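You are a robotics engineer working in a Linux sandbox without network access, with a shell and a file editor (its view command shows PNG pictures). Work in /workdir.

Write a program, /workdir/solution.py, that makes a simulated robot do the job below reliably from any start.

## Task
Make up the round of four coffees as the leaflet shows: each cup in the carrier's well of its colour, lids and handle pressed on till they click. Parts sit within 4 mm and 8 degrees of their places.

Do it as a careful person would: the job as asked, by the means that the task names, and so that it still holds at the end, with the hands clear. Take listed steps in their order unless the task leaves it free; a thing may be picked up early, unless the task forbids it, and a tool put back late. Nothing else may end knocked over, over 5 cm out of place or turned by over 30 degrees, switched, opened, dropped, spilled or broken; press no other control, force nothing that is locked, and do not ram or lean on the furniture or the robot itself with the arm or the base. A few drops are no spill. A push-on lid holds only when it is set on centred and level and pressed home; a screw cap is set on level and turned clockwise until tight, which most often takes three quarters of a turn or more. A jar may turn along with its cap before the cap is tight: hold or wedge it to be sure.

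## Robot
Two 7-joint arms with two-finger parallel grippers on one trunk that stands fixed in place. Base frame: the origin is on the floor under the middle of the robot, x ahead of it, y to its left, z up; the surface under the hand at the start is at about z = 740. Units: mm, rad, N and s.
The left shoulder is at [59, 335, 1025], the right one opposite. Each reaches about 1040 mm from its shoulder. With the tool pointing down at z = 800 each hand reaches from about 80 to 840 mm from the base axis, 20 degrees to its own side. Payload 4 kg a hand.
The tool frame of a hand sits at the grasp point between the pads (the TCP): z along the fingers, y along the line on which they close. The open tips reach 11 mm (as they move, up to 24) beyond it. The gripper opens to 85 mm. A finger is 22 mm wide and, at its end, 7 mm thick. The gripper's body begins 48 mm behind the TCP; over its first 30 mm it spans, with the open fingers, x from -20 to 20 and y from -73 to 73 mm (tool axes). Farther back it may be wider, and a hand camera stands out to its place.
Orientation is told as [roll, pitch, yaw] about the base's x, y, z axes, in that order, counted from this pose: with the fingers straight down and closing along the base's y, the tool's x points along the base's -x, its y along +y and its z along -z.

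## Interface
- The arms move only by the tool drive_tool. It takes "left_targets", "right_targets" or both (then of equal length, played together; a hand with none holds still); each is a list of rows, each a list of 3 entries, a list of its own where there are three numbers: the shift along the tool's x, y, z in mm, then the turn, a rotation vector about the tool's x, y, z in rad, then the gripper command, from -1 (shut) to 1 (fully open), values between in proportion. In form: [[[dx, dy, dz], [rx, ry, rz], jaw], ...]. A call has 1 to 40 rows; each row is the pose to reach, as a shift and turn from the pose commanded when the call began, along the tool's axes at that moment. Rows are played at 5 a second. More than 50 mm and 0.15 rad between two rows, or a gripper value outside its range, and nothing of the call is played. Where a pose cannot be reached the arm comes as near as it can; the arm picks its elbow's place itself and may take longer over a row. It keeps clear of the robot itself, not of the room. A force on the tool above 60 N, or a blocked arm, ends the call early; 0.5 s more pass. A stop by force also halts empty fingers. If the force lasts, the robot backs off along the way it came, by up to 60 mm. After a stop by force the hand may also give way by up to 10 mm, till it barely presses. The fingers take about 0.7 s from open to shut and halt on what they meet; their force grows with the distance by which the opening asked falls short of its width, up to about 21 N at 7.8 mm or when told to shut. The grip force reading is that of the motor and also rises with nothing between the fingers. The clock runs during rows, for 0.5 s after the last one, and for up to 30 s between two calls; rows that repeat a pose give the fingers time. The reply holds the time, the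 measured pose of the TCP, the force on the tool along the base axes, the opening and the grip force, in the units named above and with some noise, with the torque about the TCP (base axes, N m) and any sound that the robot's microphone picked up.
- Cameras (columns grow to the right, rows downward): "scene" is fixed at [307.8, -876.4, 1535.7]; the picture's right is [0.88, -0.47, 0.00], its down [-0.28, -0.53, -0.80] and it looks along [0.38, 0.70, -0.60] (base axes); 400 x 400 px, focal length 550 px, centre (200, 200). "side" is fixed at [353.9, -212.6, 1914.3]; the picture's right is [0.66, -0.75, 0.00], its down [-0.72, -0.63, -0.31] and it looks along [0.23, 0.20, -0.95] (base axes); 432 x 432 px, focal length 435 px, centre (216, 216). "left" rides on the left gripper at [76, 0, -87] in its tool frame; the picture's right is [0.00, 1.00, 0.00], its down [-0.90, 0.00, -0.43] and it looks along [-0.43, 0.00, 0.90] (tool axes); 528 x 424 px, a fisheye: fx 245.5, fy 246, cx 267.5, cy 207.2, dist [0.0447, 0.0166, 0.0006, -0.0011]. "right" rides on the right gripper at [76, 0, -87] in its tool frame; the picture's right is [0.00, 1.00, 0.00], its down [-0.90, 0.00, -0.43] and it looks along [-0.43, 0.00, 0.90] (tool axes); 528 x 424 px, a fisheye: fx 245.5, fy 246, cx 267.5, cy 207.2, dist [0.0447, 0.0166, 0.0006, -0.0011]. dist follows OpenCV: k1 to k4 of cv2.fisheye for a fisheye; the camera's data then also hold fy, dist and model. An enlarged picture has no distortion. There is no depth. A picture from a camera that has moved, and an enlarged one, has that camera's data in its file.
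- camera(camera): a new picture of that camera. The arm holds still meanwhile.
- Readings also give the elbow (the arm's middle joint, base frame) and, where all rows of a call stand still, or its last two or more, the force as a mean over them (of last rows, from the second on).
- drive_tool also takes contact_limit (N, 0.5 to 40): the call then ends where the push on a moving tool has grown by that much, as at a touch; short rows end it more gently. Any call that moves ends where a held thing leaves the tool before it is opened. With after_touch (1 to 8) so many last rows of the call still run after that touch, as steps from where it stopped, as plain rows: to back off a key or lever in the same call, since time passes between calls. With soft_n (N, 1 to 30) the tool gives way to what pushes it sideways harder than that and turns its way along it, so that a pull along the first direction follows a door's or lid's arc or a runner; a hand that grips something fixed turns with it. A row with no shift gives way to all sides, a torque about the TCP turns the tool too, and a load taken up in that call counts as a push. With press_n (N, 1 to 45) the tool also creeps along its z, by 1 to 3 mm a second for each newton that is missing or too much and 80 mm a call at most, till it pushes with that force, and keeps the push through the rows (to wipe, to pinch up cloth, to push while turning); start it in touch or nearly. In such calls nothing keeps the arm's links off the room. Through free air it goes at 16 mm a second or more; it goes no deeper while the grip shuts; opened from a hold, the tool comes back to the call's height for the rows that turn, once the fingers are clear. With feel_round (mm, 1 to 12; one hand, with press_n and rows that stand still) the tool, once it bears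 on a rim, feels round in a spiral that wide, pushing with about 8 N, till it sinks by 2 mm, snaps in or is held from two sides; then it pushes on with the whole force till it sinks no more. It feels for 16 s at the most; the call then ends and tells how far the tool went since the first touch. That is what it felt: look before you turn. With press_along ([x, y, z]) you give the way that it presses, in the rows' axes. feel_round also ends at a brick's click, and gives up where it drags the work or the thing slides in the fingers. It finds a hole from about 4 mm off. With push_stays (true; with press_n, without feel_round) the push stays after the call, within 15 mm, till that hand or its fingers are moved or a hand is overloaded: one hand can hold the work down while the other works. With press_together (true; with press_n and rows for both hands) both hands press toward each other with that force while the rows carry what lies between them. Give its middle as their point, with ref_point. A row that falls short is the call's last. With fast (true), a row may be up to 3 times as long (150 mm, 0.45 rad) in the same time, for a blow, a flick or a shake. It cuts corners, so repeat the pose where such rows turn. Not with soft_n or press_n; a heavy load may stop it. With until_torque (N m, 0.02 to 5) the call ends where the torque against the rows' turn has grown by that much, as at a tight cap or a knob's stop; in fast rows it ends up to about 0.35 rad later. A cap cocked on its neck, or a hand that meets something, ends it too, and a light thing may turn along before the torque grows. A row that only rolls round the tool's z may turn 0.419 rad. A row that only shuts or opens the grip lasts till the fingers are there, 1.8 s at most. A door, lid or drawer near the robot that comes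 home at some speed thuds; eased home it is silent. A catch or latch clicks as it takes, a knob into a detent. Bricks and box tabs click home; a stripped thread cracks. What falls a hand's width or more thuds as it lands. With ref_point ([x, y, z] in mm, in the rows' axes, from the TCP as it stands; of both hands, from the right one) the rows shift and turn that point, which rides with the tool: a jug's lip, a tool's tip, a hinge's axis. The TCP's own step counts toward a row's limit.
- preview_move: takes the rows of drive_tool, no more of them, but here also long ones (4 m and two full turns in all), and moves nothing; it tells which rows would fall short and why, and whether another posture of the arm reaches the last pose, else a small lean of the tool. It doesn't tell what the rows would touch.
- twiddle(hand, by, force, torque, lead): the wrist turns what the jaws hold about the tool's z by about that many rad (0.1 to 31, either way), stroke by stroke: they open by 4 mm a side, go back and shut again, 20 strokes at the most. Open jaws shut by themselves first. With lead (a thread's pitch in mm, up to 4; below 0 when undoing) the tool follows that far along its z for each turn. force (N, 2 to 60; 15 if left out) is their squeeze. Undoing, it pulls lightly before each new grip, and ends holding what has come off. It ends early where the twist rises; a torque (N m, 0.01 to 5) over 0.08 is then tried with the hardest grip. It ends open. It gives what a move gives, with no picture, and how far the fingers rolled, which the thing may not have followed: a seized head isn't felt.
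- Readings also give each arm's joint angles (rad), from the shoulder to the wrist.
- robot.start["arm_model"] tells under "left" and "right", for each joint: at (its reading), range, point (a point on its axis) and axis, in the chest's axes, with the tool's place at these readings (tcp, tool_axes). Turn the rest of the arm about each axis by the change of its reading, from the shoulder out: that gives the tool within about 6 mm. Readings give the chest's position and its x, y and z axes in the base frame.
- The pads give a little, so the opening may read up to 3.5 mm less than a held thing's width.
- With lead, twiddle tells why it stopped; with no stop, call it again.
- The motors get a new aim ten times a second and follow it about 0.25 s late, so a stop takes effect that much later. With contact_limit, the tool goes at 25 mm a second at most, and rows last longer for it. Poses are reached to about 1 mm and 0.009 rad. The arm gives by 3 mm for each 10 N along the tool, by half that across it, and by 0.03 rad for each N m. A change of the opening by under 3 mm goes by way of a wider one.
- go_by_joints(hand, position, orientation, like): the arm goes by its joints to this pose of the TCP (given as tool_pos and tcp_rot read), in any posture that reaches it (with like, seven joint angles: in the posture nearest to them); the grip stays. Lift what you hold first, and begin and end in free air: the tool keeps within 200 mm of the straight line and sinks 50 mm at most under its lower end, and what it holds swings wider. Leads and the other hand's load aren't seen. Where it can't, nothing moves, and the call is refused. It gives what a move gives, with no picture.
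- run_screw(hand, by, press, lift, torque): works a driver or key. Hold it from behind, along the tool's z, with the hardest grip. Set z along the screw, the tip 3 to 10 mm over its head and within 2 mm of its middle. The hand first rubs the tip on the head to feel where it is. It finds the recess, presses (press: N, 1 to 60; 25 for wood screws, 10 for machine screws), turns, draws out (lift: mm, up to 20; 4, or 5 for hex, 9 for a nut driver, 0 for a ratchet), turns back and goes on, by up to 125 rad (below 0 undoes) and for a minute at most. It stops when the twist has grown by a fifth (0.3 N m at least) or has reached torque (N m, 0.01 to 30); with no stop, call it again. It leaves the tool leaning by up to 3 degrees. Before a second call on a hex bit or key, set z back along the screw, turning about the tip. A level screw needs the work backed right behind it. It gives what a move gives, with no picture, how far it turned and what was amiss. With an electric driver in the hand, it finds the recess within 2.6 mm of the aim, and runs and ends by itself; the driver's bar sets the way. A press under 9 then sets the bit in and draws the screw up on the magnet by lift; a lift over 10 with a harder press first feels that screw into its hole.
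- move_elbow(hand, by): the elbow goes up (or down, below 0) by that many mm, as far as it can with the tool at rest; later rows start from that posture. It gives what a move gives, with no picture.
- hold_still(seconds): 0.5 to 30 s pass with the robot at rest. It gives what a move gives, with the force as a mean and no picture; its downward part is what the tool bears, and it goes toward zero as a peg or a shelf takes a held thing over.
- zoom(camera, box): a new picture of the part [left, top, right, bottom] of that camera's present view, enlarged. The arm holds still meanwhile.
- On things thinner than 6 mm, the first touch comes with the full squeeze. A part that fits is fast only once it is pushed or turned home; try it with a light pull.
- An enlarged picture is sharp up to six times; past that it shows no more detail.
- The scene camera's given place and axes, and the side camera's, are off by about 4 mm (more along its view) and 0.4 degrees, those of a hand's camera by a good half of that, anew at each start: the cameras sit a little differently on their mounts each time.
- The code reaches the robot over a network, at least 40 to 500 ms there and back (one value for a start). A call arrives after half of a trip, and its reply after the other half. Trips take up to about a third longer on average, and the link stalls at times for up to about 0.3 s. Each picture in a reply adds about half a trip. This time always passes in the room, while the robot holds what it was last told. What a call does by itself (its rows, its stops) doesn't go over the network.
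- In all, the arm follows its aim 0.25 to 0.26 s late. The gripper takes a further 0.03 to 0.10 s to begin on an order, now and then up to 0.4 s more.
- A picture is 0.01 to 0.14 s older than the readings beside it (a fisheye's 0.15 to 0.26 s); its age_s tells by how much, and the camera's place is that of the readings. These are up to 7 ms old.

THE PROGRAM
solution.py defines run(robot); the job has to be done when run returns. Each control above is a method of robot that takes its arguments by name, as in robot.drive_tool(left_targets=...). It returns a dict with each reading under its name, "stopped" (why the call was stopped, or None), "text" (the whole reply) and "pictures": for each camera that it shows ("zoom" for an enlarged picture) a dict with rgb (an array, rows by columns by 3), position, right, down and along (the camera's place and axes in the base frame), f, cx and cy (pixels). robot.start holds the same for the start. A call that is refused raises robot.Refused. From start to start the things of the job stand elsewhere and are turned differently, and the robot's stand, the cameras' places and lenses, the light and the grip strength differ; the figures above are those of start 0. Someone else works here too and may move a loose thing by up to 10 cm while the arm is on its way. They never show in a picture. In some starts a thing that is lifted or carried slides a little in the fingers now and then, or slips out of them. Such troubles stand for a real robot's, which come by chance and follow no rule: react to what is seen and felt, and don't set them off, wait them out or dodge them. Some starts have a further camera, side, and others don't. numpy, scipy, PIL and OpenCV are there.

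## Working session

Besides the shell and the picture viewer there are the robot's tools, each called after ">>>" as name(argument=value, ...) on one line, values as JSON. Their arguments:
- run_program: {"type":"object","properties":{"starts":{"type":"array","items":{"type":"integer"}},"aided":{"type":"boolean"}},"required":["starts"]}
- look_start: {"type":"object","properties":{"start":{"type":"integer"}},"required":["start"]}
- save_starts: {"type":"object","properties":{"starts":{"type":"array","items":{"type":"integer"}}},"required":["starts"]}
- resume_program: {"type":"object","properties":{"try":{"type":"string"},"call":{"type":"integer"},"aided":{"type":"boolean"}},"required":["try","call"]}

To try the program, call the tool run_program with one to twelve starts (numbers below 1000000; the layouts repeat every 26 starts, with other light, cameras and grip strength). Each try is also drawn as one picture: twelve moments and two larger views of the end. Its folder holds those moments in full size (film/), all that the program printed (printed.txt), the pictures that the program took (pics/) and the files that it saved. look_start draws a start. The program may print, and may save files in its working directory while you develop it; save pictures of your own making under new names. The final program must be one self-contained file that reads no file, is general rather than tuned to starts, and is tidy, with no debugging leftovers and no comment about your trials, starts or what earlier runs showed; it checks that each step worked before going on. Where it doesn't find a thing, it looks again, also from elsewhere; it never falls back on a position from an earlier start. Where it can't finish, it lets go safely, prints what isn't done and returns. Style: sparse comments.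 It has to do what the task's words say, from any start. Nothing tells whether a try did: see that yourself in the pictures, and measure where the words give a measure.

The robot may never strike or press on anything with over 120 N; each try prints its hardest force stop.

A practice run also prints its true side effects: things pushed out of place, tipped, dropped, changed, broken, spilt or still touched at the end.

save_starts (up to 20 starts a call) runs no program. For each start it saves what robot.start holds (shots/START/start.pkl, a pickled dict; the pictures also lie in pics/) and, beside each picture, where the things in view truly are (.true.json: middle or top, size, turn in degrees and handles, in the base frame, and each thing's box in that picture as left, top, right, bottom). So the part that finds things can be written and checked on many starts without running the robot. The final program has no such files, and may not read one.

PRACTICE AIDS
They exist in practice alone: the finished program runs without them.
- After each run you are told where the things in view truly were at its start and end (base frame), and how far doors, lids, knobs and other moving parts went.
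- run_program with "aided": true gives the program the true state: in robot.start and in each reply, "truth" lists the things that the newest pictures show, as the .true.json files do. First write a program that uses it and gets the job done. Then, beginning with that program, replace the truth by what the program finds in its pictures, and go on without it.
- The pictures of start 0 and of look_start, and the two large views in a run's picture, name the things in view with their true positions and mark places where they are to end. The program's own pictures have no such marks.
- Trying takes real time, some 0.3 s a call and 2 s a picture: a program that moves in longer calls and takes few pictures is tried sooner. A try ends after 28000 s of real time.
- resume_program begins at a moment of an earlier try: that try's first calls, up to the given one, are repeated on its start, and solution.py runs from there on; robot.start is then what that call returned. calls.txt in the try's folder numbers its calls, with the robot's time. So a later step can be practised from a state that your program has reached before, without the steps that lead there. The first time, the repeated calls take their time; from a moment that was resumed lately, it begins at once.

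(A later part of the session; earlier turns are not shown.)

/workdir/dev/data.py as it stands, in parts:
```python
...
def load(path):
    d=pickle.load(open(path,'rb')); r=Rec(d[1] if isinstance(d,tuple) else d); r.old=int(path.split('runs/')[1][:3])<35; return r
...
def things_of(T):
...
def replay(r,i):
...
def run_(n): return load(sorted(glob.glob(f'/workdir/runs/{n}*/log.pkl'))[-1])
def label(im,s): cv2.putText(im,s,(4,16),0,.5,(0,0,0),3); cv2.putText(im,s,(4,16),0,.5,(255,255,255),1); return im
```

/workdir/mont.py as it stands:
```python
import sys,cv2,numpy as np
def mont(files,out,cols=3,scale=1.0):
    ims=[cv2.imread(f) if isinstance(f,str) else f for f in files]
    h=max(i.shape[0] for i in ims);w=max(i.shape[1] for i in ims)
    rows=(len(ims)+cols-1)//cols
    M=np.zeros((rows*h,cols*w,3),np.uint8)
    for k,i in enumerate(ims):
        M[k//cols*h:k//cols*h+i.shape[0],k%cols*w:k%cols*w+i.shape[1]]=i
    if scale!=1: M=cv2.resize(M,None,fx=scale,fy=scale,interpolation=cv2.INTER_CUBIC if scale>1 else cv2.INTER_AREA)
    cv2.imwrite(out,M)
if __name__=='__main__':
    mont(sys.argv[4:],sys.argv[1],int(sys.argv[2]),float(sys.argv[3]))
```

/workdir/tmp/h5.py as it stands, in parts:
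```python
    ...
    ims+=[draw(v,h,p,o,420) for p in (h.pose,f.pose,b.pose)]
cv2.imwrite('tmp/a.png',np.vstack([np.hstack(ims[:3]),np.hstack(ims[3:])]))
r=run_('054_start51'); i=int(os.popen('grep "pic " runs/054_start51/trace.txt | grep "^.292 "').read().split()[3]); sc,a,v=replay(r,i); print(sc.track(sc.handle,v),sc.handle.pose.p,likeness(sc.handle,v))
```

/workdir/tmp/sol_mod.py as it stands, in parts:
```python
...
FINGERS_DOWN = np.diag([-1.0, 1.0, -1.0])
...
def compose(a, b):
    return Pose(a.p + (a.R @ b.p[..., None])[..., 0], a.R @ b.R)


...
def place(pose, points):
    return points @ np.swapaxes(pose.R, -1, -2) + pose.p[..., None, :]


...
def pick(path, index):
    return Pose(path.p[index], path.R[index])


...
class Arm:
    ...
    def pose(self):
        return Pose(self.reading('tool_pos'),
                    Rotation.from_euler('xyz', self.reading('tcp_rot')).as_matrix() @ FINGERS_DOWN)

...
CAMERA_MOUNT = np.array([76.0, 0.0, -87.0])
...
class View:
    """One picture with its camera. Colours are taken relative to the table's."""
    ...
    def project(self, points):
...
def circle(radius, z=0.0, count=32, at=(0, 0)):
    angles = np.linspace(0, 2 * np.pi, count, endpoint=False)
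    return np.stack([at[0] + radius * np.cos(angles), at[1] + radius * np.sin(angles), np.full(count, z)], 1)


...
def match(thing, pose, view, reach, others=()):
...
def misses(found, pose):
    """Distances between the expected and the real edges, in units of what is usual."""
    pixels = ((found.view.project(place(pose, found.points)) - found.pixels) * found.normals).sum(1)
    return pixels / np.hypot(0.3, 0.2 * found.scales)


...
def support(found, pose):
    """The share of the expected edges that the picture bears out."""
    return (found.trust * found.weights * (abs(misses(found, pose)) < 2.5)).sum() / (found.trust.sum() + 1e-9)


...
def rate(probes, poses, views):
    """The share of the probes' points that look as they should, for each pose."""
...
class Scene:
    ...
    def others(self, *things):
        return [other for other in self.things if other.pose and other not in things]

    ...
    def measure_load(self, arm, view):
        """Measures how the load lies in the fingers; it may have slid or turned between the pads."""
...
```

>>> run_program(starts=[105,113,101], aided=true)

```text
start 105: the program ran to its end; ended at 502 s after 378 calls; force stops 0; side effects: none; picture: runs/062_start105/film.png
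truly, at the start (base frame, mm): cup carrier middle [647.0, -42.0, 755.0], turned -70.0 degrees; red espresso cup middle [583.0, 150.0, 785.0], turned 171.0 degrees; green espresso cup middle [474.0, 59.0, 767.0], turned -165.0 degrees; blue espresso cup middle [481.0, 229.0, 767.0], turned -135.0 degrees; yellow espresso cup middle [600.0, 272.0, 785.0], turned -166.0 degrees; espresso lid middle [488.0, -341.0, 748.0], turned -77.0 degrees; espresso lid middle [735.0, -299.0, 748.0], turned -17.0 degrees; espresso lid middle [613.0, -252.0, 748.0], turned -139.0 degrees; espresso lid middle [869.0, -304.0, 748.0], turned 164.0 degrees; carrier handle middle [440.0, -136.0, 748.0], turned 38.0 degrees
truly, at the end (base frame, mm): cup carrier middle [646.0, -42.0, 755.0], turned -69.0 degrees; red espresso cup middle [674.0, 16.0, 774.0], turned 155.0 degrees; green espresso cup middle [705.0, -70.0, 774.0], turned 173.0 degrees; blue espresso cup middle [586.0, -17.0, 774.0], turned -147.0 degrees; yellow espresso cup middle [619.0, -102.0, 774.0], turned 153.0 degrees; espresso lid middle [674.0, 16.0, 803.0], turned -66.0 degrees; espresso lid middle [619.0, -102.0, 803.0], turned -2.0 degrees; espresso lid middle [586.0, -17.0, 803.0], turned -113.0 degrees; espresso lid middle [705.0, -70.0, 803.0], turned -162.0 degrees; carrier handle middle [646.0, -42.0, 811.0], turned 111.0 degrees
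The round is made up.

start 113: the program ran to its end; ended at 319 s after 241 calls; force stops 0; side effects: none; picture: runs/062_start113/film.png
truly, at the start (base frame, mm): cup carrier middle [597.0, -109.0, 755.0], turned -91.0 degrees; red espresso cup middle [480.0, 28.0, 767.0], turned 118.0 degrees; green espresso cup middle [555.0, 239.0, 785.0], turned -13.0 degrees; blue espresso cup middle [671.0, 60.0, 767.0], turned -37.0 degrees; yellow espresso cup middle [700.0, 311.0, 767.0], turned -144.0 degrees; espresso lid middle [661.0, -453.0, 748.0], turned 65.0 degrees; espresso lid middle [461.0, -457.0, 748.0], turned -24.0 degrees; espresso lid middle [744.0, -96.0, 748.0], turned 10.0 degrees; espresso lid middle [722.0, -297.0, 748.0], turned -55.0 degrees; carrier handle middle [600.0, -316.0, 748.0], turned -4.0 degrees
truly, at the end (base frame, mm): cup carrier middle [597.0, -109.0, 755.0], turned -91.0 degrees; red espresso cup middle [643.0, -64.0, 774.0], turned 116.0 degrees; green espresso cup middle [555.0, 239.0, 785.0], turned -13.0 degrees; blue espresso cup middle [671.0, 60.0, 767.0], turned -37.0 degrees; yellow espresso cup middle [700.0, 311.0, 767.0], turned -144.0 degrees; espresso lid middle [661.0, -453.0, 748.0], turned 65.0 degrees; espresso lid middle [461.0, -457.0, 748.0], turned -24.0 degrees; espresso lid middle [744.0, -96.0, 748.0], turned 10.0 degrees; espresso lid middle [722.0, -297.0, 748.0], turned -55.0 degrees; carrier handle middle [600.0, -316.0, 748.0], turned -4.0 degrees
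Trying again: the green cup is not where it was.
Trying again: the green cup is not where it was.
Trying again: the green cup is not where it was.
Trying again: the green cup is not where it was.
Trying again: the green cup is not where it was.
Trying again: the green cup is not where it was.
Trying again: the green cup is not where it was.
Trying again: the green cup is not where it was.
Giving up: the green cup is not where it was.
Not done: the green cup is not in its well; the blue cup is not in its well; the yellow cup is not in its well; the red cup has no lid pressed on; the green cup has no lid pressed on; the blue cup has no lid pressed on; the yellow cup has no lid pressed on; the handle is not pressed home.

start 101: the program ran to its end; ended at 514 s after 370 calls; force stops 0; side effects: none; picture: runs/062_start101/film.png
truly, at the start (base frame, mm): cup carrier middle [585.0, -26.0, 755.0], turned -72.0 degrees; red espresso cup middle [658.0, 237.0, 785.0], turned 157.0 degrees; green espresso cup middle [602.0, 351.0, 767.0], turned 41.0 degrees; blue espresso cup middle [799.0, 267.0, 767.0], turned 138.0 degrees; yellow espresso cup middle [510.0, 183.0, 767.0], turned 33.0 degrees; espresso lid middle [762.0, -21.0, 748.0], turned 167.0 degrees; espresso lid middle [770.0, -374.0, 748.0], turned -112.0 degrees; espresso lid middle [635.0, -420.0, 748.0], turned 175.0 degrees; espresso lid middle [770.0, -282.0, 748.0], turned 123.0 degrees; carrier handle middle [569.0, -289.0, 748.0], turned -28.0 degrees
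truly, at the end (base frame, mm): cup carrier middle [584.0, -26.0, 755.0], turned -72.0 degrees; red espresso cup middle [615.0, 32.0, 774.0], turned 134.0 degrees; green espresso cup middle [641.0, -55.0, 774.0], turned 7.0 degrees; blue espresso cup middle [527.0, 4.0, 774.0], turned 117.0 degrees; yellow espresso cup middle [556.0, -85.0, 774.0], turned 12.0 degrees; espresso lid middle [556.0, -85.0, 803.0], turned 179.0 degrees; espresso lid middle [615.0, 32.0, 803.0], turned -78.0 degrees; espresso lid middle [527.0, 4.0, 803.0], turned -136.0 degrees; espresso lid middle [641.0, -55.0, 803.0], turned 146.0 degrees; carrier handle middle [584.0, -26.0, 811.0], turned 108.0 degrees
The round is made up.
```

```bash
cd /workdir && grep -n "green" runs/062_start113/trace.txt | cut -c1-170 | head -60; echo; sed -n 1,3p runs/061_start105/calls.txt | cut -c1-300; ls runs/061_start105/pics | tail -40; grep -n "" runs/061_start105/calls.txt | sed -n '330,520p' | cut -c1-110 | head -60
```

```text
14:[18 27s]       measure False sup 0.41/114 green cup (550.0 240.0 784.0) tilt 0.0 ERR (-5.0 1.0 -1.0)!! true tilt 0 yaw -13.0
15:[18 27s]       measure True sup 0.65/146 green cup (541.7 255.5 767.0) tilt 0.0 ERR (-13.3 16.5 -18.0)!! true tilt 0 yaw -13.0
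16:[18 27s]       find green cup True (541.7 255.5 794.0)
107:[97 132s] == serve green cup cpu 14
110:[101 138s]       measure False sup 0.27/108 green cup (541.7 255.5 767.0) tilt 0.0 ERR (-13.3 16.5 -18.0)!! true tilt 0 yaw -13.0
111:[101 138s]       measure False sup 0.33/114 green cup (541.7 255.5 767.0) tilt 0.0 ERR (-13.3 16.5 -18.0)!! true tilt 0 yaw -13.0
112:[101 138s]       find green cup False 
113:[101 138s]   SETBACK the green cup is not where it was
114:[102 140s] == serve green cup cpu 15
117:[106 144s]       measure False sup 0.04/127 green cup (780.0 600.0 784.0) tilt 0.0 ERR (225.0 361.0 -1.0)!! true tilt 0 yaw -13.0
118:[106 144s]       measure False sup 0.05/110 green cup (805.0 600.0 784.0) tilt 0.0 ERR (250.0 361.0 -1.0)!! true tilt 0 yaw -13.0
119:[106 144s]       measure False sup 0.10/147 green cup (760.0 600.0 784.0) tilt 0.0 ERR (205.0 361.0 -1.0)!! true tilt 0 yaw -13.0
120:[106 144s]       measure False sup 0.09/148 green cup (725.0 615.0 784.0) tilt 0.0 ERR (170.0 376.0 -1.0)!! true tilt 0 yaw -13.0
121:[106 144s]       measure False sup 0.03/134 green cup (795.0 615.0 767.0) tilt 0.0 ERR (240.0 376.0 -18.0)!! true tilt 0 yaw -13.0
122:[106 144s]       find green cup False 
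125:[110 149s]       measure False sup 0.06/147 green cup (785.0 595.0 784.0) tilt 0.0 ERR (230.0 356.0 -1.0)!! true tilt 0 yaw -13.0
126:[110 149s]       measure False sup 0.05/146 green cup (785.0 615.0 767.0) tilt 0.0 ERR (230.0 376.0 -18.0)!! true tilt 0 yaw -13.0
127:[110 149s]       measure False sup 0.05/126 green cup (805.0 595.0 784.0) tilt 0.0 ERR (250.0 356.0 -1.0)!! true tilt 0 yaw -13.0
128:[110 149s]       measure False sup 0.12/146 green cup (765.0 595.0 784.0) tilt 0.0 ERR (210.0 356.0 -1.0)!! true tilt 0 yaw -13.0
129:[110 149s]       measure False sup 0.05/134 green cup (815.0 610.0 767.0) tilt 0.0 ERR (260.0 371.0 -18.0)!! true tilt 0 yaw -13.0
130:[110 149s]       find green cup False 
133:[114 154s]       measure True sup 0.70/135 green cup (561.9 233.2 767.0) tilt 0.0 ERR (6.9 -5.8 -18.0)!! true tilt 0 yaw -13.0
134:[114 154s]       find green cup True (561.9 233.2 794.0)
137:[118 159s]       measure False sup 0.36/106 green cup (561.9 233.2 767.0) tilt 0.0 ERR (6.9 -5.8 -18.0)!! true tilt 0 yaw -13.0
138:[118 159s]       measure False sup 0.36/106 green cup (561.9 233.2 767.0) tilt 0.0 ERR (6.9 -5.8 -18.0)!! true tilt 0 yaw -13.0
139:[118 159s]       find green cup False 
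140:[118 159s]   SETBACK the green cup is not where it was
141:[119 161s] == serve green cup cpu 21
144:[123 165s]       measure False sup 0.05/120 green cup (805.0 595.0 784.0) tilt 0.0 ERR (250.0 356.0 -1.0)!! true tilt 0 yaw -13.0
145:[123 165s]       measure False sup 0.04/148 green cup (800.0 615.0 767.0) tilt 0.0 ERR (245.0 376.0 -18.0)!! true tilt 0 yaw -13.0
146:[123 165s]       measure False sup 0.06/120 green cup (820.0 615.0 767.0) tilt 0.0 ERR (265.0 376.0 -18.0)!! true tilt 0 yaw -13.0
147:[123 165s]       measure False sup 0.04/147 green cup (785.0 595.0 784.0) tilt 0.0 ERR (230.0 356.0 -1.0)!! true tilt 0 yaw -13.0
148:[123 165s]       measure False sup 0.12/148 green cup (765.0 595.0 784.0) tilt 0.0 ERR (210.0 356.0 -1.0)!! true tilt 0 yaw -13.0
149:[123 165s]       find green cup False 
152:[127 170s]       measure False sup 0.07/100 green cup (830.0 595.0 784.0) tilt 0.0 ERR (275.0 356.0 -1.0)!! true tilt 0 yaw -13.0
153:[127 170s]       measure False sup 0.05/118 green cup (810.0 595.0 784.0) tilt 0.0 ERR (255.0 356.0 -1.0)!! true tilt 0 yaw -13.0
154:[127 170s]       measure False sup 0.06/147 green cup (775.0 595.0 784.0) tilt 0.0 ERR (220.0 356.0 -1.0)!! true tilt 0 yaw -13.0
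155:[127 170s]       measure False sup 0.04/127 green cup (820.0 615.0 767.0) tilt 0.0 ERR (265.0 376.0 -18.0)!! true tilt 0 yaw -13.0
156:[127 170s]       find green cup False 
159:[131 175s]       measure True sup 0.69/135 green cup (561.8 232.5 767.0) tilt 0.0 ERR (6.8 -6.5 -18.0)!! true tilt 0 yaw -13.0
160:[131 175s]       find green cup True (561.8 232.5 794.0)
163:[135 181s]       measure False sup 0.33/106 green cup (561.8 232.5 767.0) tilt 0.0 ERR (6.8 -6.5 -18.0)!! true tilt 0 yaw -13.0
164:[135 181s]       measure False sup 0.33/106 green cup (561.8 232.5 767.0) tilt 0.0 ERR (6.8 -6.5 -18.0)!! true tilt 0 yaw -13.0
165:[135 181s]       find green cup False 
166:[135 181s]   SETBACK the green cup is not where it was
167:[137 184s] == serve green cup cpu 27
170:[141 188s]       measure False sup 0.06/113 green cup (810.0 615.0 767.0) tilt 0.0 ERR (255.0 376.0 -18.0)!! true tilt 0 yaw -13.0
171:[141 188s]       measure False sup 0.06/113 green cup (800.0 595.0 784.0) tilt 0.0 ERR (245.0 356.0 -1.0)!! true tilt 0 yaw -13.0
172:[141 188s]       measure False sup 0.13/147 green cup (775.0 615.0 767.0) tilt 0.0 ERR (220.0 376.0 -18.0)!! true tilt 0 yaw -13.0
173:[141 188s]       measure False sup 0.06/109 green cup (830.0 615.0 767.0) tilt 0.0 ERR (275.0 376.0 -18.0)!! true tilt 0 yaw -13.0
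174:[141 188s]       measure False sup 0.06/92 green cup (820.0 595.0 784.0) tilt 0.0 ERR (265.0 356.0 -1.0)!! true tilt 0 yaw -13.0
175:[141 188s]       find green cup False 
178:[145 193s]       measure False sup 0.05/118 green cup (805.0 595.0 784.0) tilt 0.0 ERR (250.0 356.0 -1.0)!! true tilt 0 yaw -13.0
179:[145 193s]       measure False sup 0.11/146 green cup (780.0 615.0 767.0) tilt 0.0 ERR (225.0 376.0 -18.0)!! true tilt 0 yaw -13.0
180:[145 193s]       measure False sup 0.11/146 green cup (770.0 595.0 784.0) tilt 0.0 ERR (215.0 356.0 -1.0)!! true tilt 0 yaw -13.0
181:[145 193s]       measure False sup 0.05/122 green cup (810.0 615.0 767.0) tilt 0.0 ERR (255.0 376.0 -18.0)!! true tilt 0 yaw -13.0
182:[145 193s]       measure False sup 0.08/146 green cup (730.0 610.0 784.0) tilt 0.0 ERR (175.0 371.0 -1.0)!! true tilt 0 yaw -13.0
183:[145 193s]       find green cup False 
186:[149 198s]       measure True sup 0.68/135 green cup (562.2 232.7 767.0) tilt 0.0 ERR (7.2 -6.3 -18.0)!! true tilt 0 yaw -13.0
187:[149 198s]       find green cup True (562.2 232.7 794.0)

1 0.4 s preview_move
2 5.8 s drive_tool
3 7.6 s drive_tool
523_right.json
523_right.png
527_right.json
527_right.png
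534_right.json
534_right.png
538_right.json
538_right.png
551_right.json
551_right.png
555_right.json
555_right.png
568_right.json
568_right.png
572_right.json
572_right.png
582_right.json
582_right.png
586_right.json
586_right.png
595_right.json
595_right.png
599_right.json
599_right.png
609_right.json
609_right.png
613_right.json
613_right.png
622_right.json
622_right.png
626_right.json
626_right.png
635_right.json
635_right.png
639_right.json
639_right.png
649_right.json
649_right.png
653_right.json
653_right.png
330:330 434.4 s camera
331:331 435.6 s drive_tool
332:332 439.8 s drive_tool
333:333 441.1 s hold_still
334:334 441.1 s camera
335:335 442.2 s drive_tool
336:336 443.0 s drive_tool
337:337 443.8 s drive_tool
338:338 444.6 s drive_tool
339:339 445.3 s drive_tool
340:340 446.9 s drive_tool
341:341 450.3 s drive_tool
342:342 451.6 s hold_still
343:343 451.6 s camera
344:344 452.9 s drive_tool
345:345 453.0 s preview_move
346:346 456.7 s drive_tool
347:347 457.9 s hold_still
348:348 458.0 s camera
349:349 458.5 s preview_move
350:350 462.1 s drive_tool
351:351 463.1 s drive_tool
352:352 466.3 s drive_tool
353:353 467.5 s hold_still
354:354 467.6 s camera
355:355 468.7 s drive_tool
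356:356 469.5 s drive_tool
357:357 471.0 s drive_tool
358:358 472.0 s drive_tool
359:359 473.0 s drive_tool
360:360 473.8 s drive_tool
361:361 474.5 s drive_tool
362:362 475.3 s drive_tool
363:363 476.1 s drive_tool
364:364 477.7 s drive_tool
365:365 478.7 s drive_tool
366:366 479.7 s drive_tool
367:367 480.6 s drive_tool
368:368 481.4 s drive_tool
369:369 483.0 s drive_tool
370:370 484.0 s drive_tool
371:371 484.9 s drive_tool
372:372 486.5 s drive_tool
373:373 487.5 s drive_tool
374:374 488.5 s drive_tool
375:375 489.3 s drive_tool
376:376 490.9 s drive_tool
377:377 491.8 s drive_tool
378:378 492.8 s drive_tool
379:379 493.6 s drive_tool
380:380 494.4 s drive_tool
381:381 495.1 s drive_tool
382:382 496.1 s drive_tool
383:383 497.8 s drive_tool
384:384 498.8 s drive_tool
385:385 499.7 s drive_tool
386:386 500.6 s drive_tool
387:387 502.2 s drive_tool
388:388 503.2 s drive_tool
389:389 504.1 s drive_tool
```

```bash
cd /workdir && export PYTHONPATH=dev:tmp:$PYTHONPATH OMP_NUM_THREADS=1 OPENBLAS_NUM_THREADS=1; grep -n "pic " runs/062_start113/trace.txt | head -22 | tr '\n' ' '; cat > tmp/g1.py <<'E'
from data import *
r=run_('062_start113')
tags={l['tag']:i for i,l in enumerate(r.log)}
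ims=[]
for t in ('101','106','114','118'):
    sc,a,v=replay(r,tags[t])
    T=[x for x in things_of(v.truth) if x.name=='green cup'][0]
    c=v.project(T.pose.p).astype(int)
    row=[]
    for ch in (None,'is green','plain'):
        im=v.rgb.astype(np.uint8)[...,::-1] if ch is None else cv2.cvtColor(np.uint8(255*v.channels[ch]),cv2.COLOR_GRAY2BGR)
        im=cv2.copyMakeBorder(im,80,80,80,80,0)[c[1]:c[1]+160,c[0]:c[0]+160]
        row.append(cv2.resize(im,None,fx=2,fy=2,interpolation=cv2.INTER_CUBIC))
    ims.append(np.vstack(row)); print(t,v.white)
    for probes in T.marks: print('  ',rate(probes,pick(T.pose,None),[v]),end='')
    print(support(match(T,T.pose,v,1.5),T.pose))
cv2.imwrite('tmp/a.png',np.hstack(ims))
E
python3 tmp/g1.py; ls runs/061_start105/pics | grep png | tr '\n' ' '
```

```text
3:[8 16s]   pic 0 right 5:[12 20s]   pic 1 right 8:[18 27s]   pic 2 left 36:[22 35s]   pic 3 left 42:[26 40s]   pic 4 left 47:[32 48s]   pic 5 right 52:[36 53s]   pic 6 right 56:[40 57s]   pic 7 right 59:[44 64s]   pic 8 right 62:[48 68s]   pic 9 right 67:[54 80s]   pic 10 left 70:[58 86s]   pic 11 left 73:[62 90s]   pic 12 left 78:[66 95s]   pic 13 left 81:[70 101s]   pic 14 left 84:[75 108s]   pic 15 left 87:[79 112s]   pic 16 left 95:[85 119s]   pic 17 left 100:[93 128s]   pic 18 left 104:[97 132s]   pic 19 left 109:[101 138s]   pic 20 left 116:[106 144s]   pic 21 left 101 [205.75 202.25 185.77]
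   [0.3]   [0.3]   [0.97]   [0.97]0.476934103651838
106 [208.13 204.04 187.22]
   [0.3]   [0.3]   [0.97]   [0.97]0.1949052123622254
114 [212.   208.13 192.5 ]
   [0.73]   [0.42]   [0.97]   [0.97]0.5916314206227239
118 [212.63 208.8  191.96]
   [0.3]   [0.3]   [0.97]   [0.97]0.6264263914236246
000_left.png 000_right.png 000_scene.png 000_side.png 010_right.png 015_right.png 022_left.png 028_left.png 033_left.png 037_left.png 045_right.png 050_right.png 055_right.png 060_right.png 065_right.png 072_right.png 077_right.png 084_right.png 089_right.png 094_right.png 098_right.png 103_right.png 113_right.png 118_right.png 125_right.png 131_right.png 135_right.png 140_right.png 144_right.png 152_right.png 157_right.png 163_right.png 172_right.png 177_right.png 183_left.png 188_left.png 196_left.png 200_left.png 207_left.png 215_left.png 220_left.png 226_right.png 231_right.png 238_right.png 243_right.png 249_right.png 264_right.png 268_right.png 276_right.png 280_right.png 287_right.png 298_right.png 303_right.png 309_right.png 313_right.png 320_right.png 333_right.png 338_right.png 347_right.png 351_right.png 358_right.png 372_right.png 376_right.png 385_right.png 391_right.png 397_right.png 455_right.png 462_right.png 517_right.png 523_right.png 527_right.png 534_right.png 538_right.png 551_right.png 555_right.png 568_right.png 572_right.png 582_right.png 586_right.png 595_right.png 599_right.png 609_right.png 613_right.png 622_right.png 626_right.png 635_right.png 639_right.png 649_right.png 653_right.png 
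```

View /workdir/tmp/a.png

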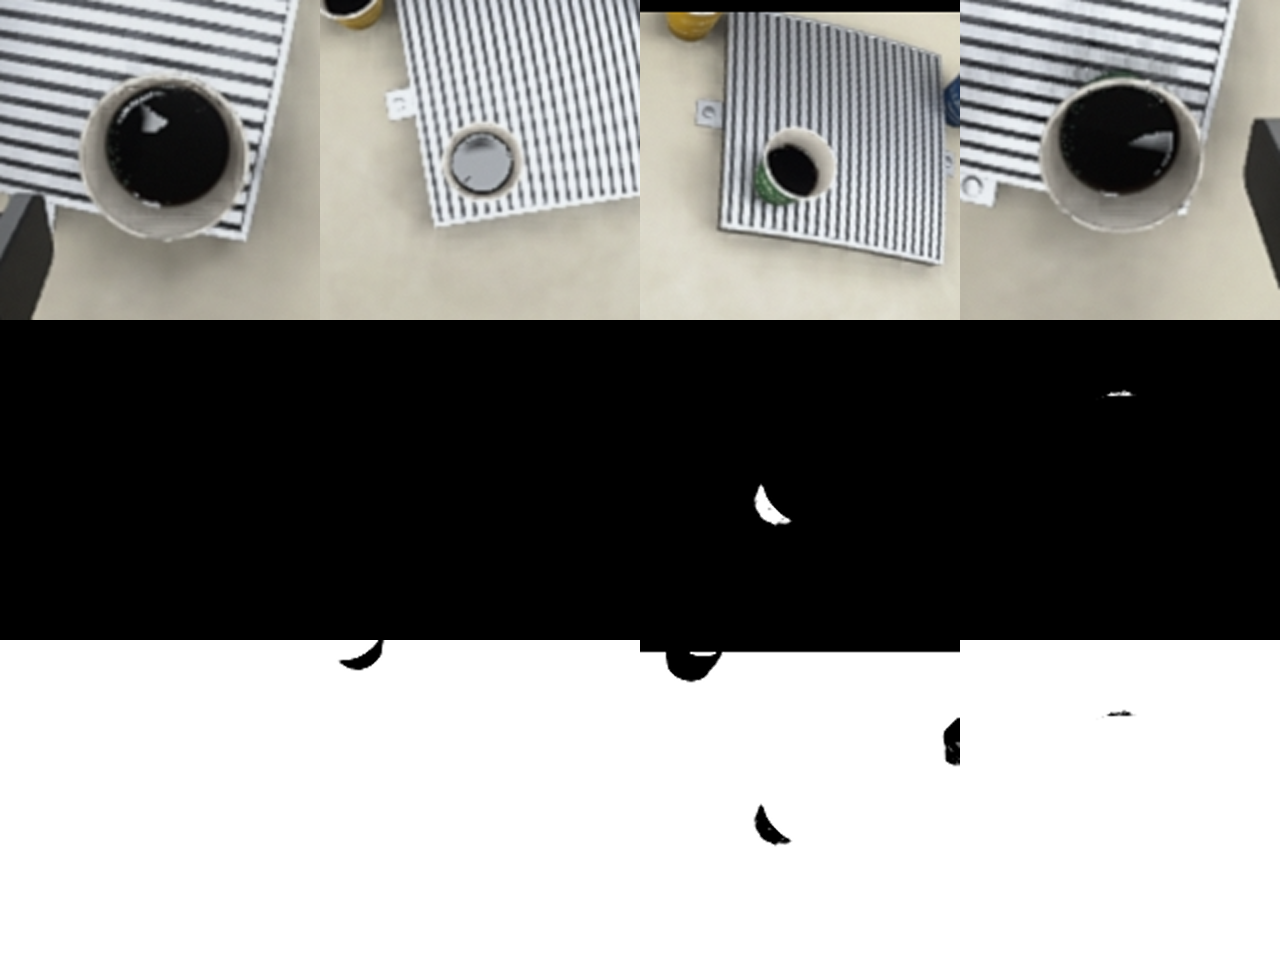

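```bash
cd /workdir && P=runs/061_start105/pics; python3 mont.py tmp/a.png 3 0.95 $P/376_right.png $P/385_right.png $P/391_right.png $P/397_right.png $P/455_right.png $P/462_right.png $P/517_right.png $P/523_right.png $P/527_right.png; cat $P/397_right.json; grep -n camera runs/061_start105/calls.txt | sed -n '62,78p' | tr '\n' ' '; echo; grep -n -A45 "== stand_handle" runs/062_start105/trace.txt | cut -c1-170
```

```text
{"position": [605.2, -0.1, 962.7], "right": [-0.7348, -0.6783, -0.008], "down": [-0.5482, 0.6006, -0.5822], "along": [0.3996, -0.4233, -0.813], "f": 245.5, "cx": 267.5, "cy": 207.2, "fy": 246.0, "dist": [0.0447, 0.0166, 0.0006, -0.0011], "model": "fisheye", "age_s": 0.206}354:354 467.6 s camera 410:410 529.3 s camera 416:416 539.1 s camera 469:469 598.9 s camera 475:475 608.6 s camera 479:479 613.3 s camera 486:486 623.5 s camera 490:490 628.6 s camera 502:502 640.0 s camera 506:506 644.8 s camera 519:519 657.3 s camera 523:523 662.1 s camera 532:532 671.3 s camera 536:536 676.1 s camera 545:545 685.3 s camera 549:549 690.1 s camera 558:558 699.4 s camera 
282:[322 423s] == stand_handle cpu 36
283-[325 429s]   at right (455 -153 855) yaw (128) tilt (38) j (0.0 0.8 -0.0 1.6 -0.6 1.2 -0.6)
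284-[327 431s]   pic 57 right
285-[327 431s]       measure True sup 0.83/143 handle (439.7 -134.8 748.0) tilt 90.0 ERR (-0.3 1.2 -0.0) true tilt 90 yaw 38.0
286-[331 437s]   pic 58 right
287-[331 437s]       measure True sup 0.87/98 handle (439.7 -135.0 748.0) tilt 90.0 ERR (-0.3 1.0 -0.0) true tilt 90 yaw 38.0
288-[337 444s]   jaw 0 -> 16.4 grip 26.9 (454.1 -152.7 767.9) F (0.7 0.2 -0.7)
289-[340 448s]   pic 59 right
290-[340 448s]       hold sup 0.81/75 (-53.6 0.0 68.8) open 16.4 handle (438.8 -133.3 840.5) tilt 90.0 ERR (-1.2 1.7 -0.5)!! true tilt 90 yaw 38.0
291-[342 452s]   at right (520 -105 918) yaw (-153) tilt (14) j (0.3 0.5 -0.1 1.8 0.1 0.7 -0.1)
292-[344 454s]   pic 60 right
293-[344 454s]       hold sup 0.97/75 (-53.5 -0.2 68.9) open 16.4 handle (521.2 -104.9 885.2) tilt 37.4 ERR (-0.8 0.1 -1.8) true tilt 37 yaw 116.0
294-[344 454s]       measure True sup 0.80/349 carrier (646.7 -42.4 755.5) tilt 0.0 yaw -69.6 ERR (-0.3 -0.4 0.5) true tilt 0 yaw -70.0
295-[344 454s]       seated red cup (673.3 15.5 773.5) tilt 0.0 ERR (-0.7 -0.5 -0.5) true tilt 0 yaw 155.0 off well (-0.3 -1.0 0.0)
296-[344 454s]       seated green cup (705.6 -68.8 773.5) tilt 0.0 ERR (0.6 1.2 -0.5) true tilt 0 yaw 173.0 off well (0.0 0.5 -0.0)
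297-[344 454s]       seated blue cup (586.6 -15.6 773.5) tilt 0.0 ERR (-0.4 0.4 -0.5) true tilt 0 yaw -147.0 off well (-1.2 -0.1 0.0)
298-[344 454s]       seated yellow cup (619.2 -102.0 773.5) tilt 0.0 ERR (0.2 -0.0 -0.5) true tilt 0 yaw 153.0 off well (-0.6 -0.7 0.0)
299-[346 458s]   at right (636 -25 920) yaw (122) tilt (52) j (1.1 1.2 0.7 0.8 0.2 1.4 -1.7)
300-[350 463s]   pic 61 right
301-[350 463s]       hold sup 0.75/53 (-54.8 -0.1 67.1) open 16.4 handle (645.5 -41.9 834.6) tilt 1.5 ERR (0.5 0.1 -1.4) true tilt 1 yaw 32.0
302-[350 463s]       stayed True
303-[354 468s]   inserted (0.3 -0.1 2.5)
304-[356 470s]   pic 62 right
305-[356 470s]       hold sup 0.88/0 (-54.8 -0.1 67.1) open 16.4 handle (647.1 -42.5 813.0) tilt 0.4 ERR (0.1 -0.5 -2.0) true tilt 0 yaw 32.0
306-[356 470s]       stayed True
307-[357 471s]   jaw 30.0 -> 29.4 grip 0.1 (636.4 -25.6 836.6) F (0.4 0.3 -0.9)
308-[358 473s] == lock_handle cpu 38
309-[361 478s]   at right (647 -42 917) yaw (-148) tilt (0) j (0.4 0.9 -0.1 0.8 0.1 1.4 0.1)
310-[363 479s]   pic 63 right
311-[363 479s]       measure True sup 0.74/311 carrier (647.0 -42.3 755.5) tilt 0.0 yaw -69.4 ERR (0.0 -0.3 0.5) true tilt 0 yaw -70.0
312-[367 484s]   pic 64 right
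313-[367 484s]       stayed True
314-[371 489s]   jaw 0 -> 16.2 grip 26.9 (647.2 -42.0 878.1) F (-0.2 -0.5 0.6)
315-[373 494s]     drive_tool stopped: stopped in row 4 (right hand): the force on the tool changed by as much as was asked; the commanded pose now l heard: snap (646.5 -
316-[374 495s]   pressed True (646.2 -41.6 876.8) F (1.3 2.3 0.5)
317-[375 496s]   jaw 44.0 -> 44.3 grip 0.0 (645.7 -41.8 876.7) F (-0.1 0.1 0.0)
318-[375 496s] == withdraw cpu 38
319-[378 502s]   at right (470 -540 1080) yaw (157) tilt (0) j (-0.4 0.4 0.2 1.3 -0.1 1.5 0.1)
320-[378 502s] end cpu 38
```

View /workdir/tmp/a.png

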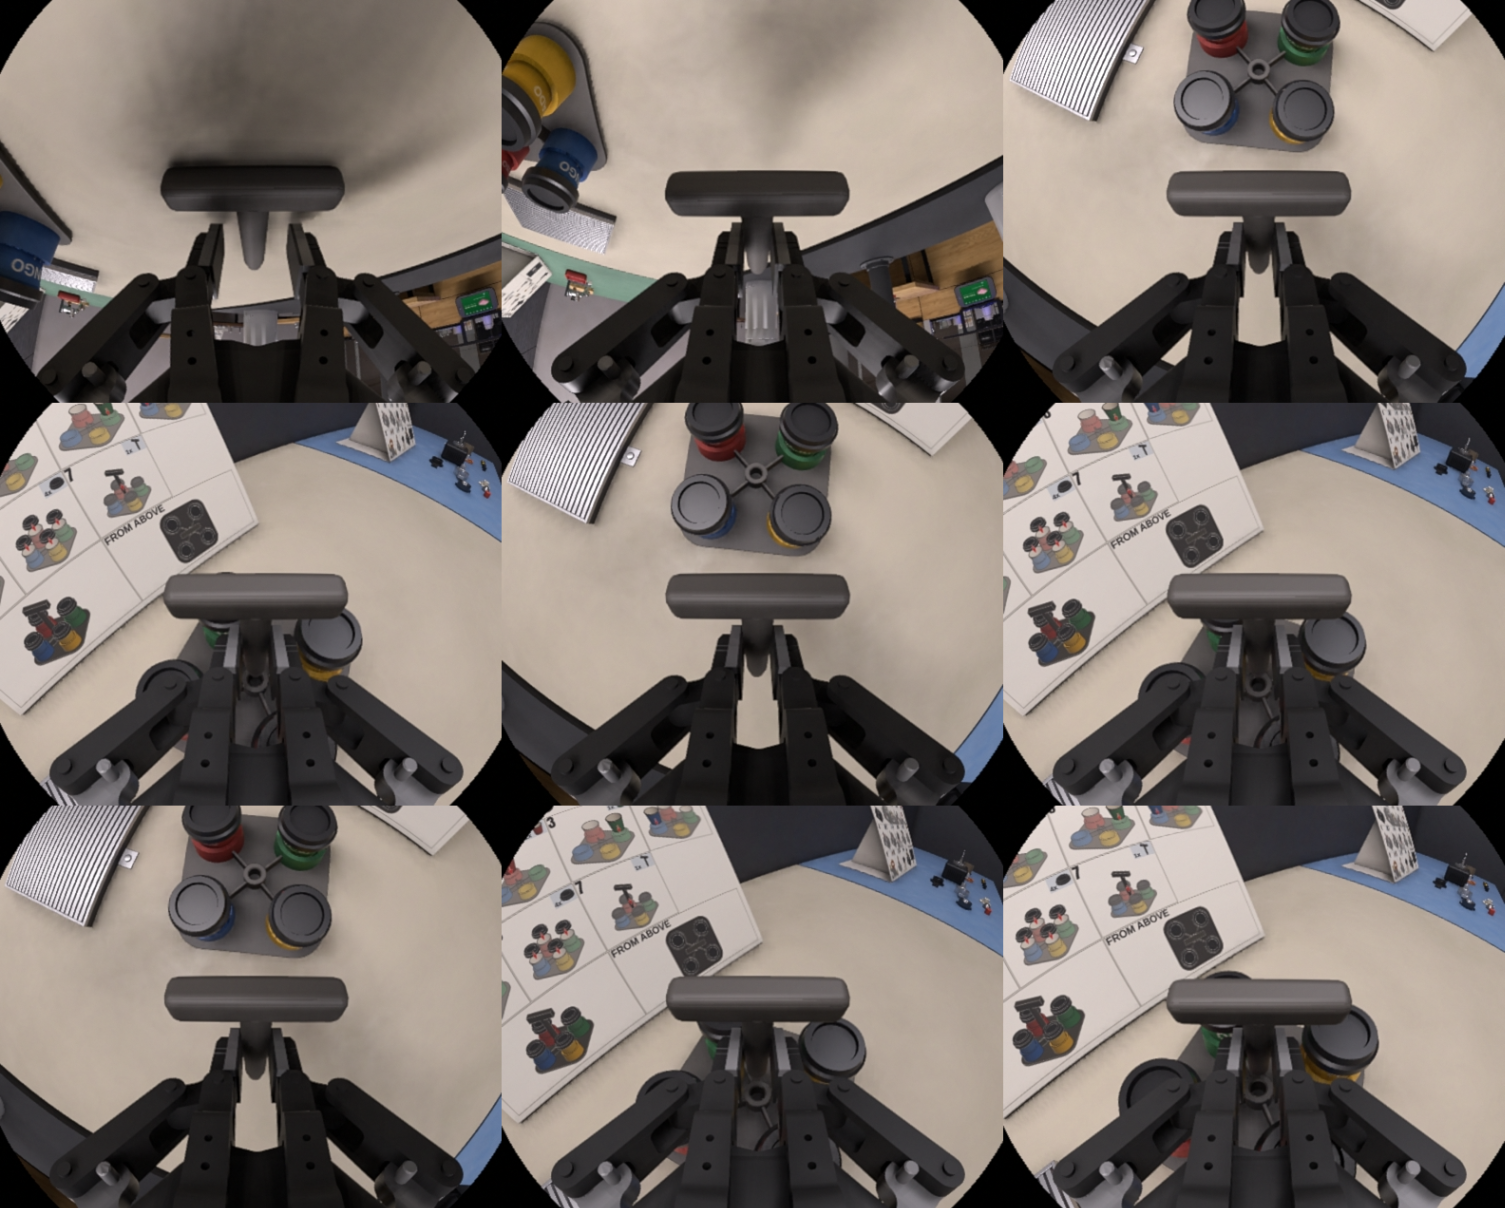

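```bash
cd /workdir && export PYTHONPATH=dev:tmp:$PYTHONPATH OMP_NUM_THREADS=1 OPENBLAS_NUM_THREADS=1; cat > tmp/raw.py <<'E'
from data import *
CAM=Rotation.from_matrix(np.array([[0,1,0],[-0.9026,0,-0.4305],[-0.4305,0,0.9026]]).T).as_matrix()
def rawview(path,arm,opening):
    d=json.load(open(path+'.json')); d['rgb']=cv2.imread(path+'.png')[...,::-1]
    A=Rotation.from_matrix(np.array([d[k] for k in('right','down','along')]).T).as_matrix()
    R=A@CAM.T; p=np.array(d['position'])-R@CAMERA_MOUNT
    arm.link.readings.update({f'{arm.name}_tool_pos':p,f'{arm.name}_tcp_rot':Rotation.from_matrix(R@FINGERS_DOWN).as_euler('xyz'),f'{arm.name}_opening':opening})
    return View(d,arm)
E
cat > tmp/h1.py <<'E'
import raw
from raw import *
r=run_('062_start105')
sc,a,v=replay(r,59); raw.CAM=a.pose.R.T@v.given.R; print(raw.CAM)
def hs(h): return f'tip {h.p.round(1)} top {(h.p+113*h.R[:,2]).round(1)} swing {np.degrees(np.arctan2(h.R[0,2],-h.R[2,2])):.1f}'
for i in (59,60,61,62):
    sc,a,v=replay(r,i); print('aided',i,hs(a.hold))
sc,a,v=replay(r,59)
ims=[]
for n in (385,391,397,455,462,517,523,527):
    v=rawview(f'runs/061_start105/pics/{n}_right',a,16.4)
    s0=support(match(a.load,compose(a.pose,a.hold),v,1.5,sc.others(a.load)),compose(a.pose,a.hold))
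    b=sc.measure_load(a,v)
    print(n,f'before {s0:.2f} after {b.support:.2f}/{b.count}',hs(a.hold),'tip in base',a.load.pose.p,'tool',a.pose.p)
    k=4; im=cv2.resize(v.rgb.astype(np.uint8)[...,::-1],None,fx=k,fy=k,interpolation=cv2.INTER_CUBIC)
    im=np.uint8(255*(im/255)**0.6)
    t=a.load; f=match(t,t.pose,v,1.5,sc.others(t)); px=v.project(place(t.pose,f.points)); e=misses(f,t.pose)
    for p,w,m in zip(px,f.weights,e): cv2.circle(im,tuple((((p+.5)*k-.5)*8).round().astype(int)),12,(0,255,0) if w>.5 and abs(m)<2.5 else (255,0,255),-1,cv2.LINE_AA,3)
    ims.append(label(im[170*k:320*k,220*k:320*k].copy(),str(n)))
cv2.imwrite('tmp/a.png',np.vstack([np.hstack(ims[:4]),np.hstack(ims[4:])]))
E
python3 tmp/h1.py
```

```text
[[ 0.   -0.9  -0.43]
 [ 1.    0.   -0.  ]
 [ 0.   -0.43  0.9 ]]
aided 59 tip [-53.1   0.   67.2] top [35.6  0.1 -2.8] swing 51.7
aided 60 tip [-53.6   0.   68.8] top [35.1  0.2 -1.2] swing 51.7
aided 61 tip [-53.5  -0.2  68.9] top [35.2 -0.1 -1.2] swing 51.7
aided 62 tip [-54.8  -0.1  67.1] top [35.2  0.  -1.3] swing 52.8
385 before 0.06 after 0.80/76 tip [-57.2  -0.3  63. ] top [37.5 -0.2  1.3] swing 56.9 tip in base [400.96 -86.65 838.17] tool [ 450.61 -151.59  861.7 ]
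391 before 0.82 after 0.95/76 tip [-58.5  -0.2  60.8] top [37.6 -0.1  1.3] swing 58.2 tip in base [ 480.66 -123.75  833.08] tool [ 517.86 -105.54  906.57]
397 before 0.77 after 0.91/60 tip [-62.9  -0.3  52.9] top [37.6 -0.2  1.3] swing 62.8 tip in base [643.92 -39.59 773.42] tool [632.5  -28.52 854.11]
455 before 0.80 after 0.80/0 tip [-62.9  -0.3  52.9] top [37.6 -0.2  1.3] swing 62.8 tip in base [ 477.34 -127.62  839.41] tool [ 519.93 -106.2   906.42]
462 before 0.76 after 0.93/61 tip [-64.8  -0.2  49.2] top [37.6 -0.1  1.4] swing 65.0 tip in base [643.34 -39.1  774.23] tool [632.85 -29.44 854.39]
517 before 0.77 after 0.77/0 tip [-64.8  -0.2  49.2] top [37.6 -0.1  1.4] swing 65.0 tip in base [ 473.4  -128.5   838.58] tool [ 518.76 -106.5   902.51]
523 before 0.71 after 0.81/62 tip [-64.5  -0.2  50.3] top [37.5 -0.1  1.7] swing 64.5 tip in base [648.56 -43.52 774.11] tool [634.31 -30.07 853.58]
527 before 0.27 after 0.85/44 tip [-65.3  -0.3  49.2] top [36.7 -0.2  0.4] swing 64.4 tip in base [650.19 -45.91 751.88] tool [634.91 -31.43 830.85]
```

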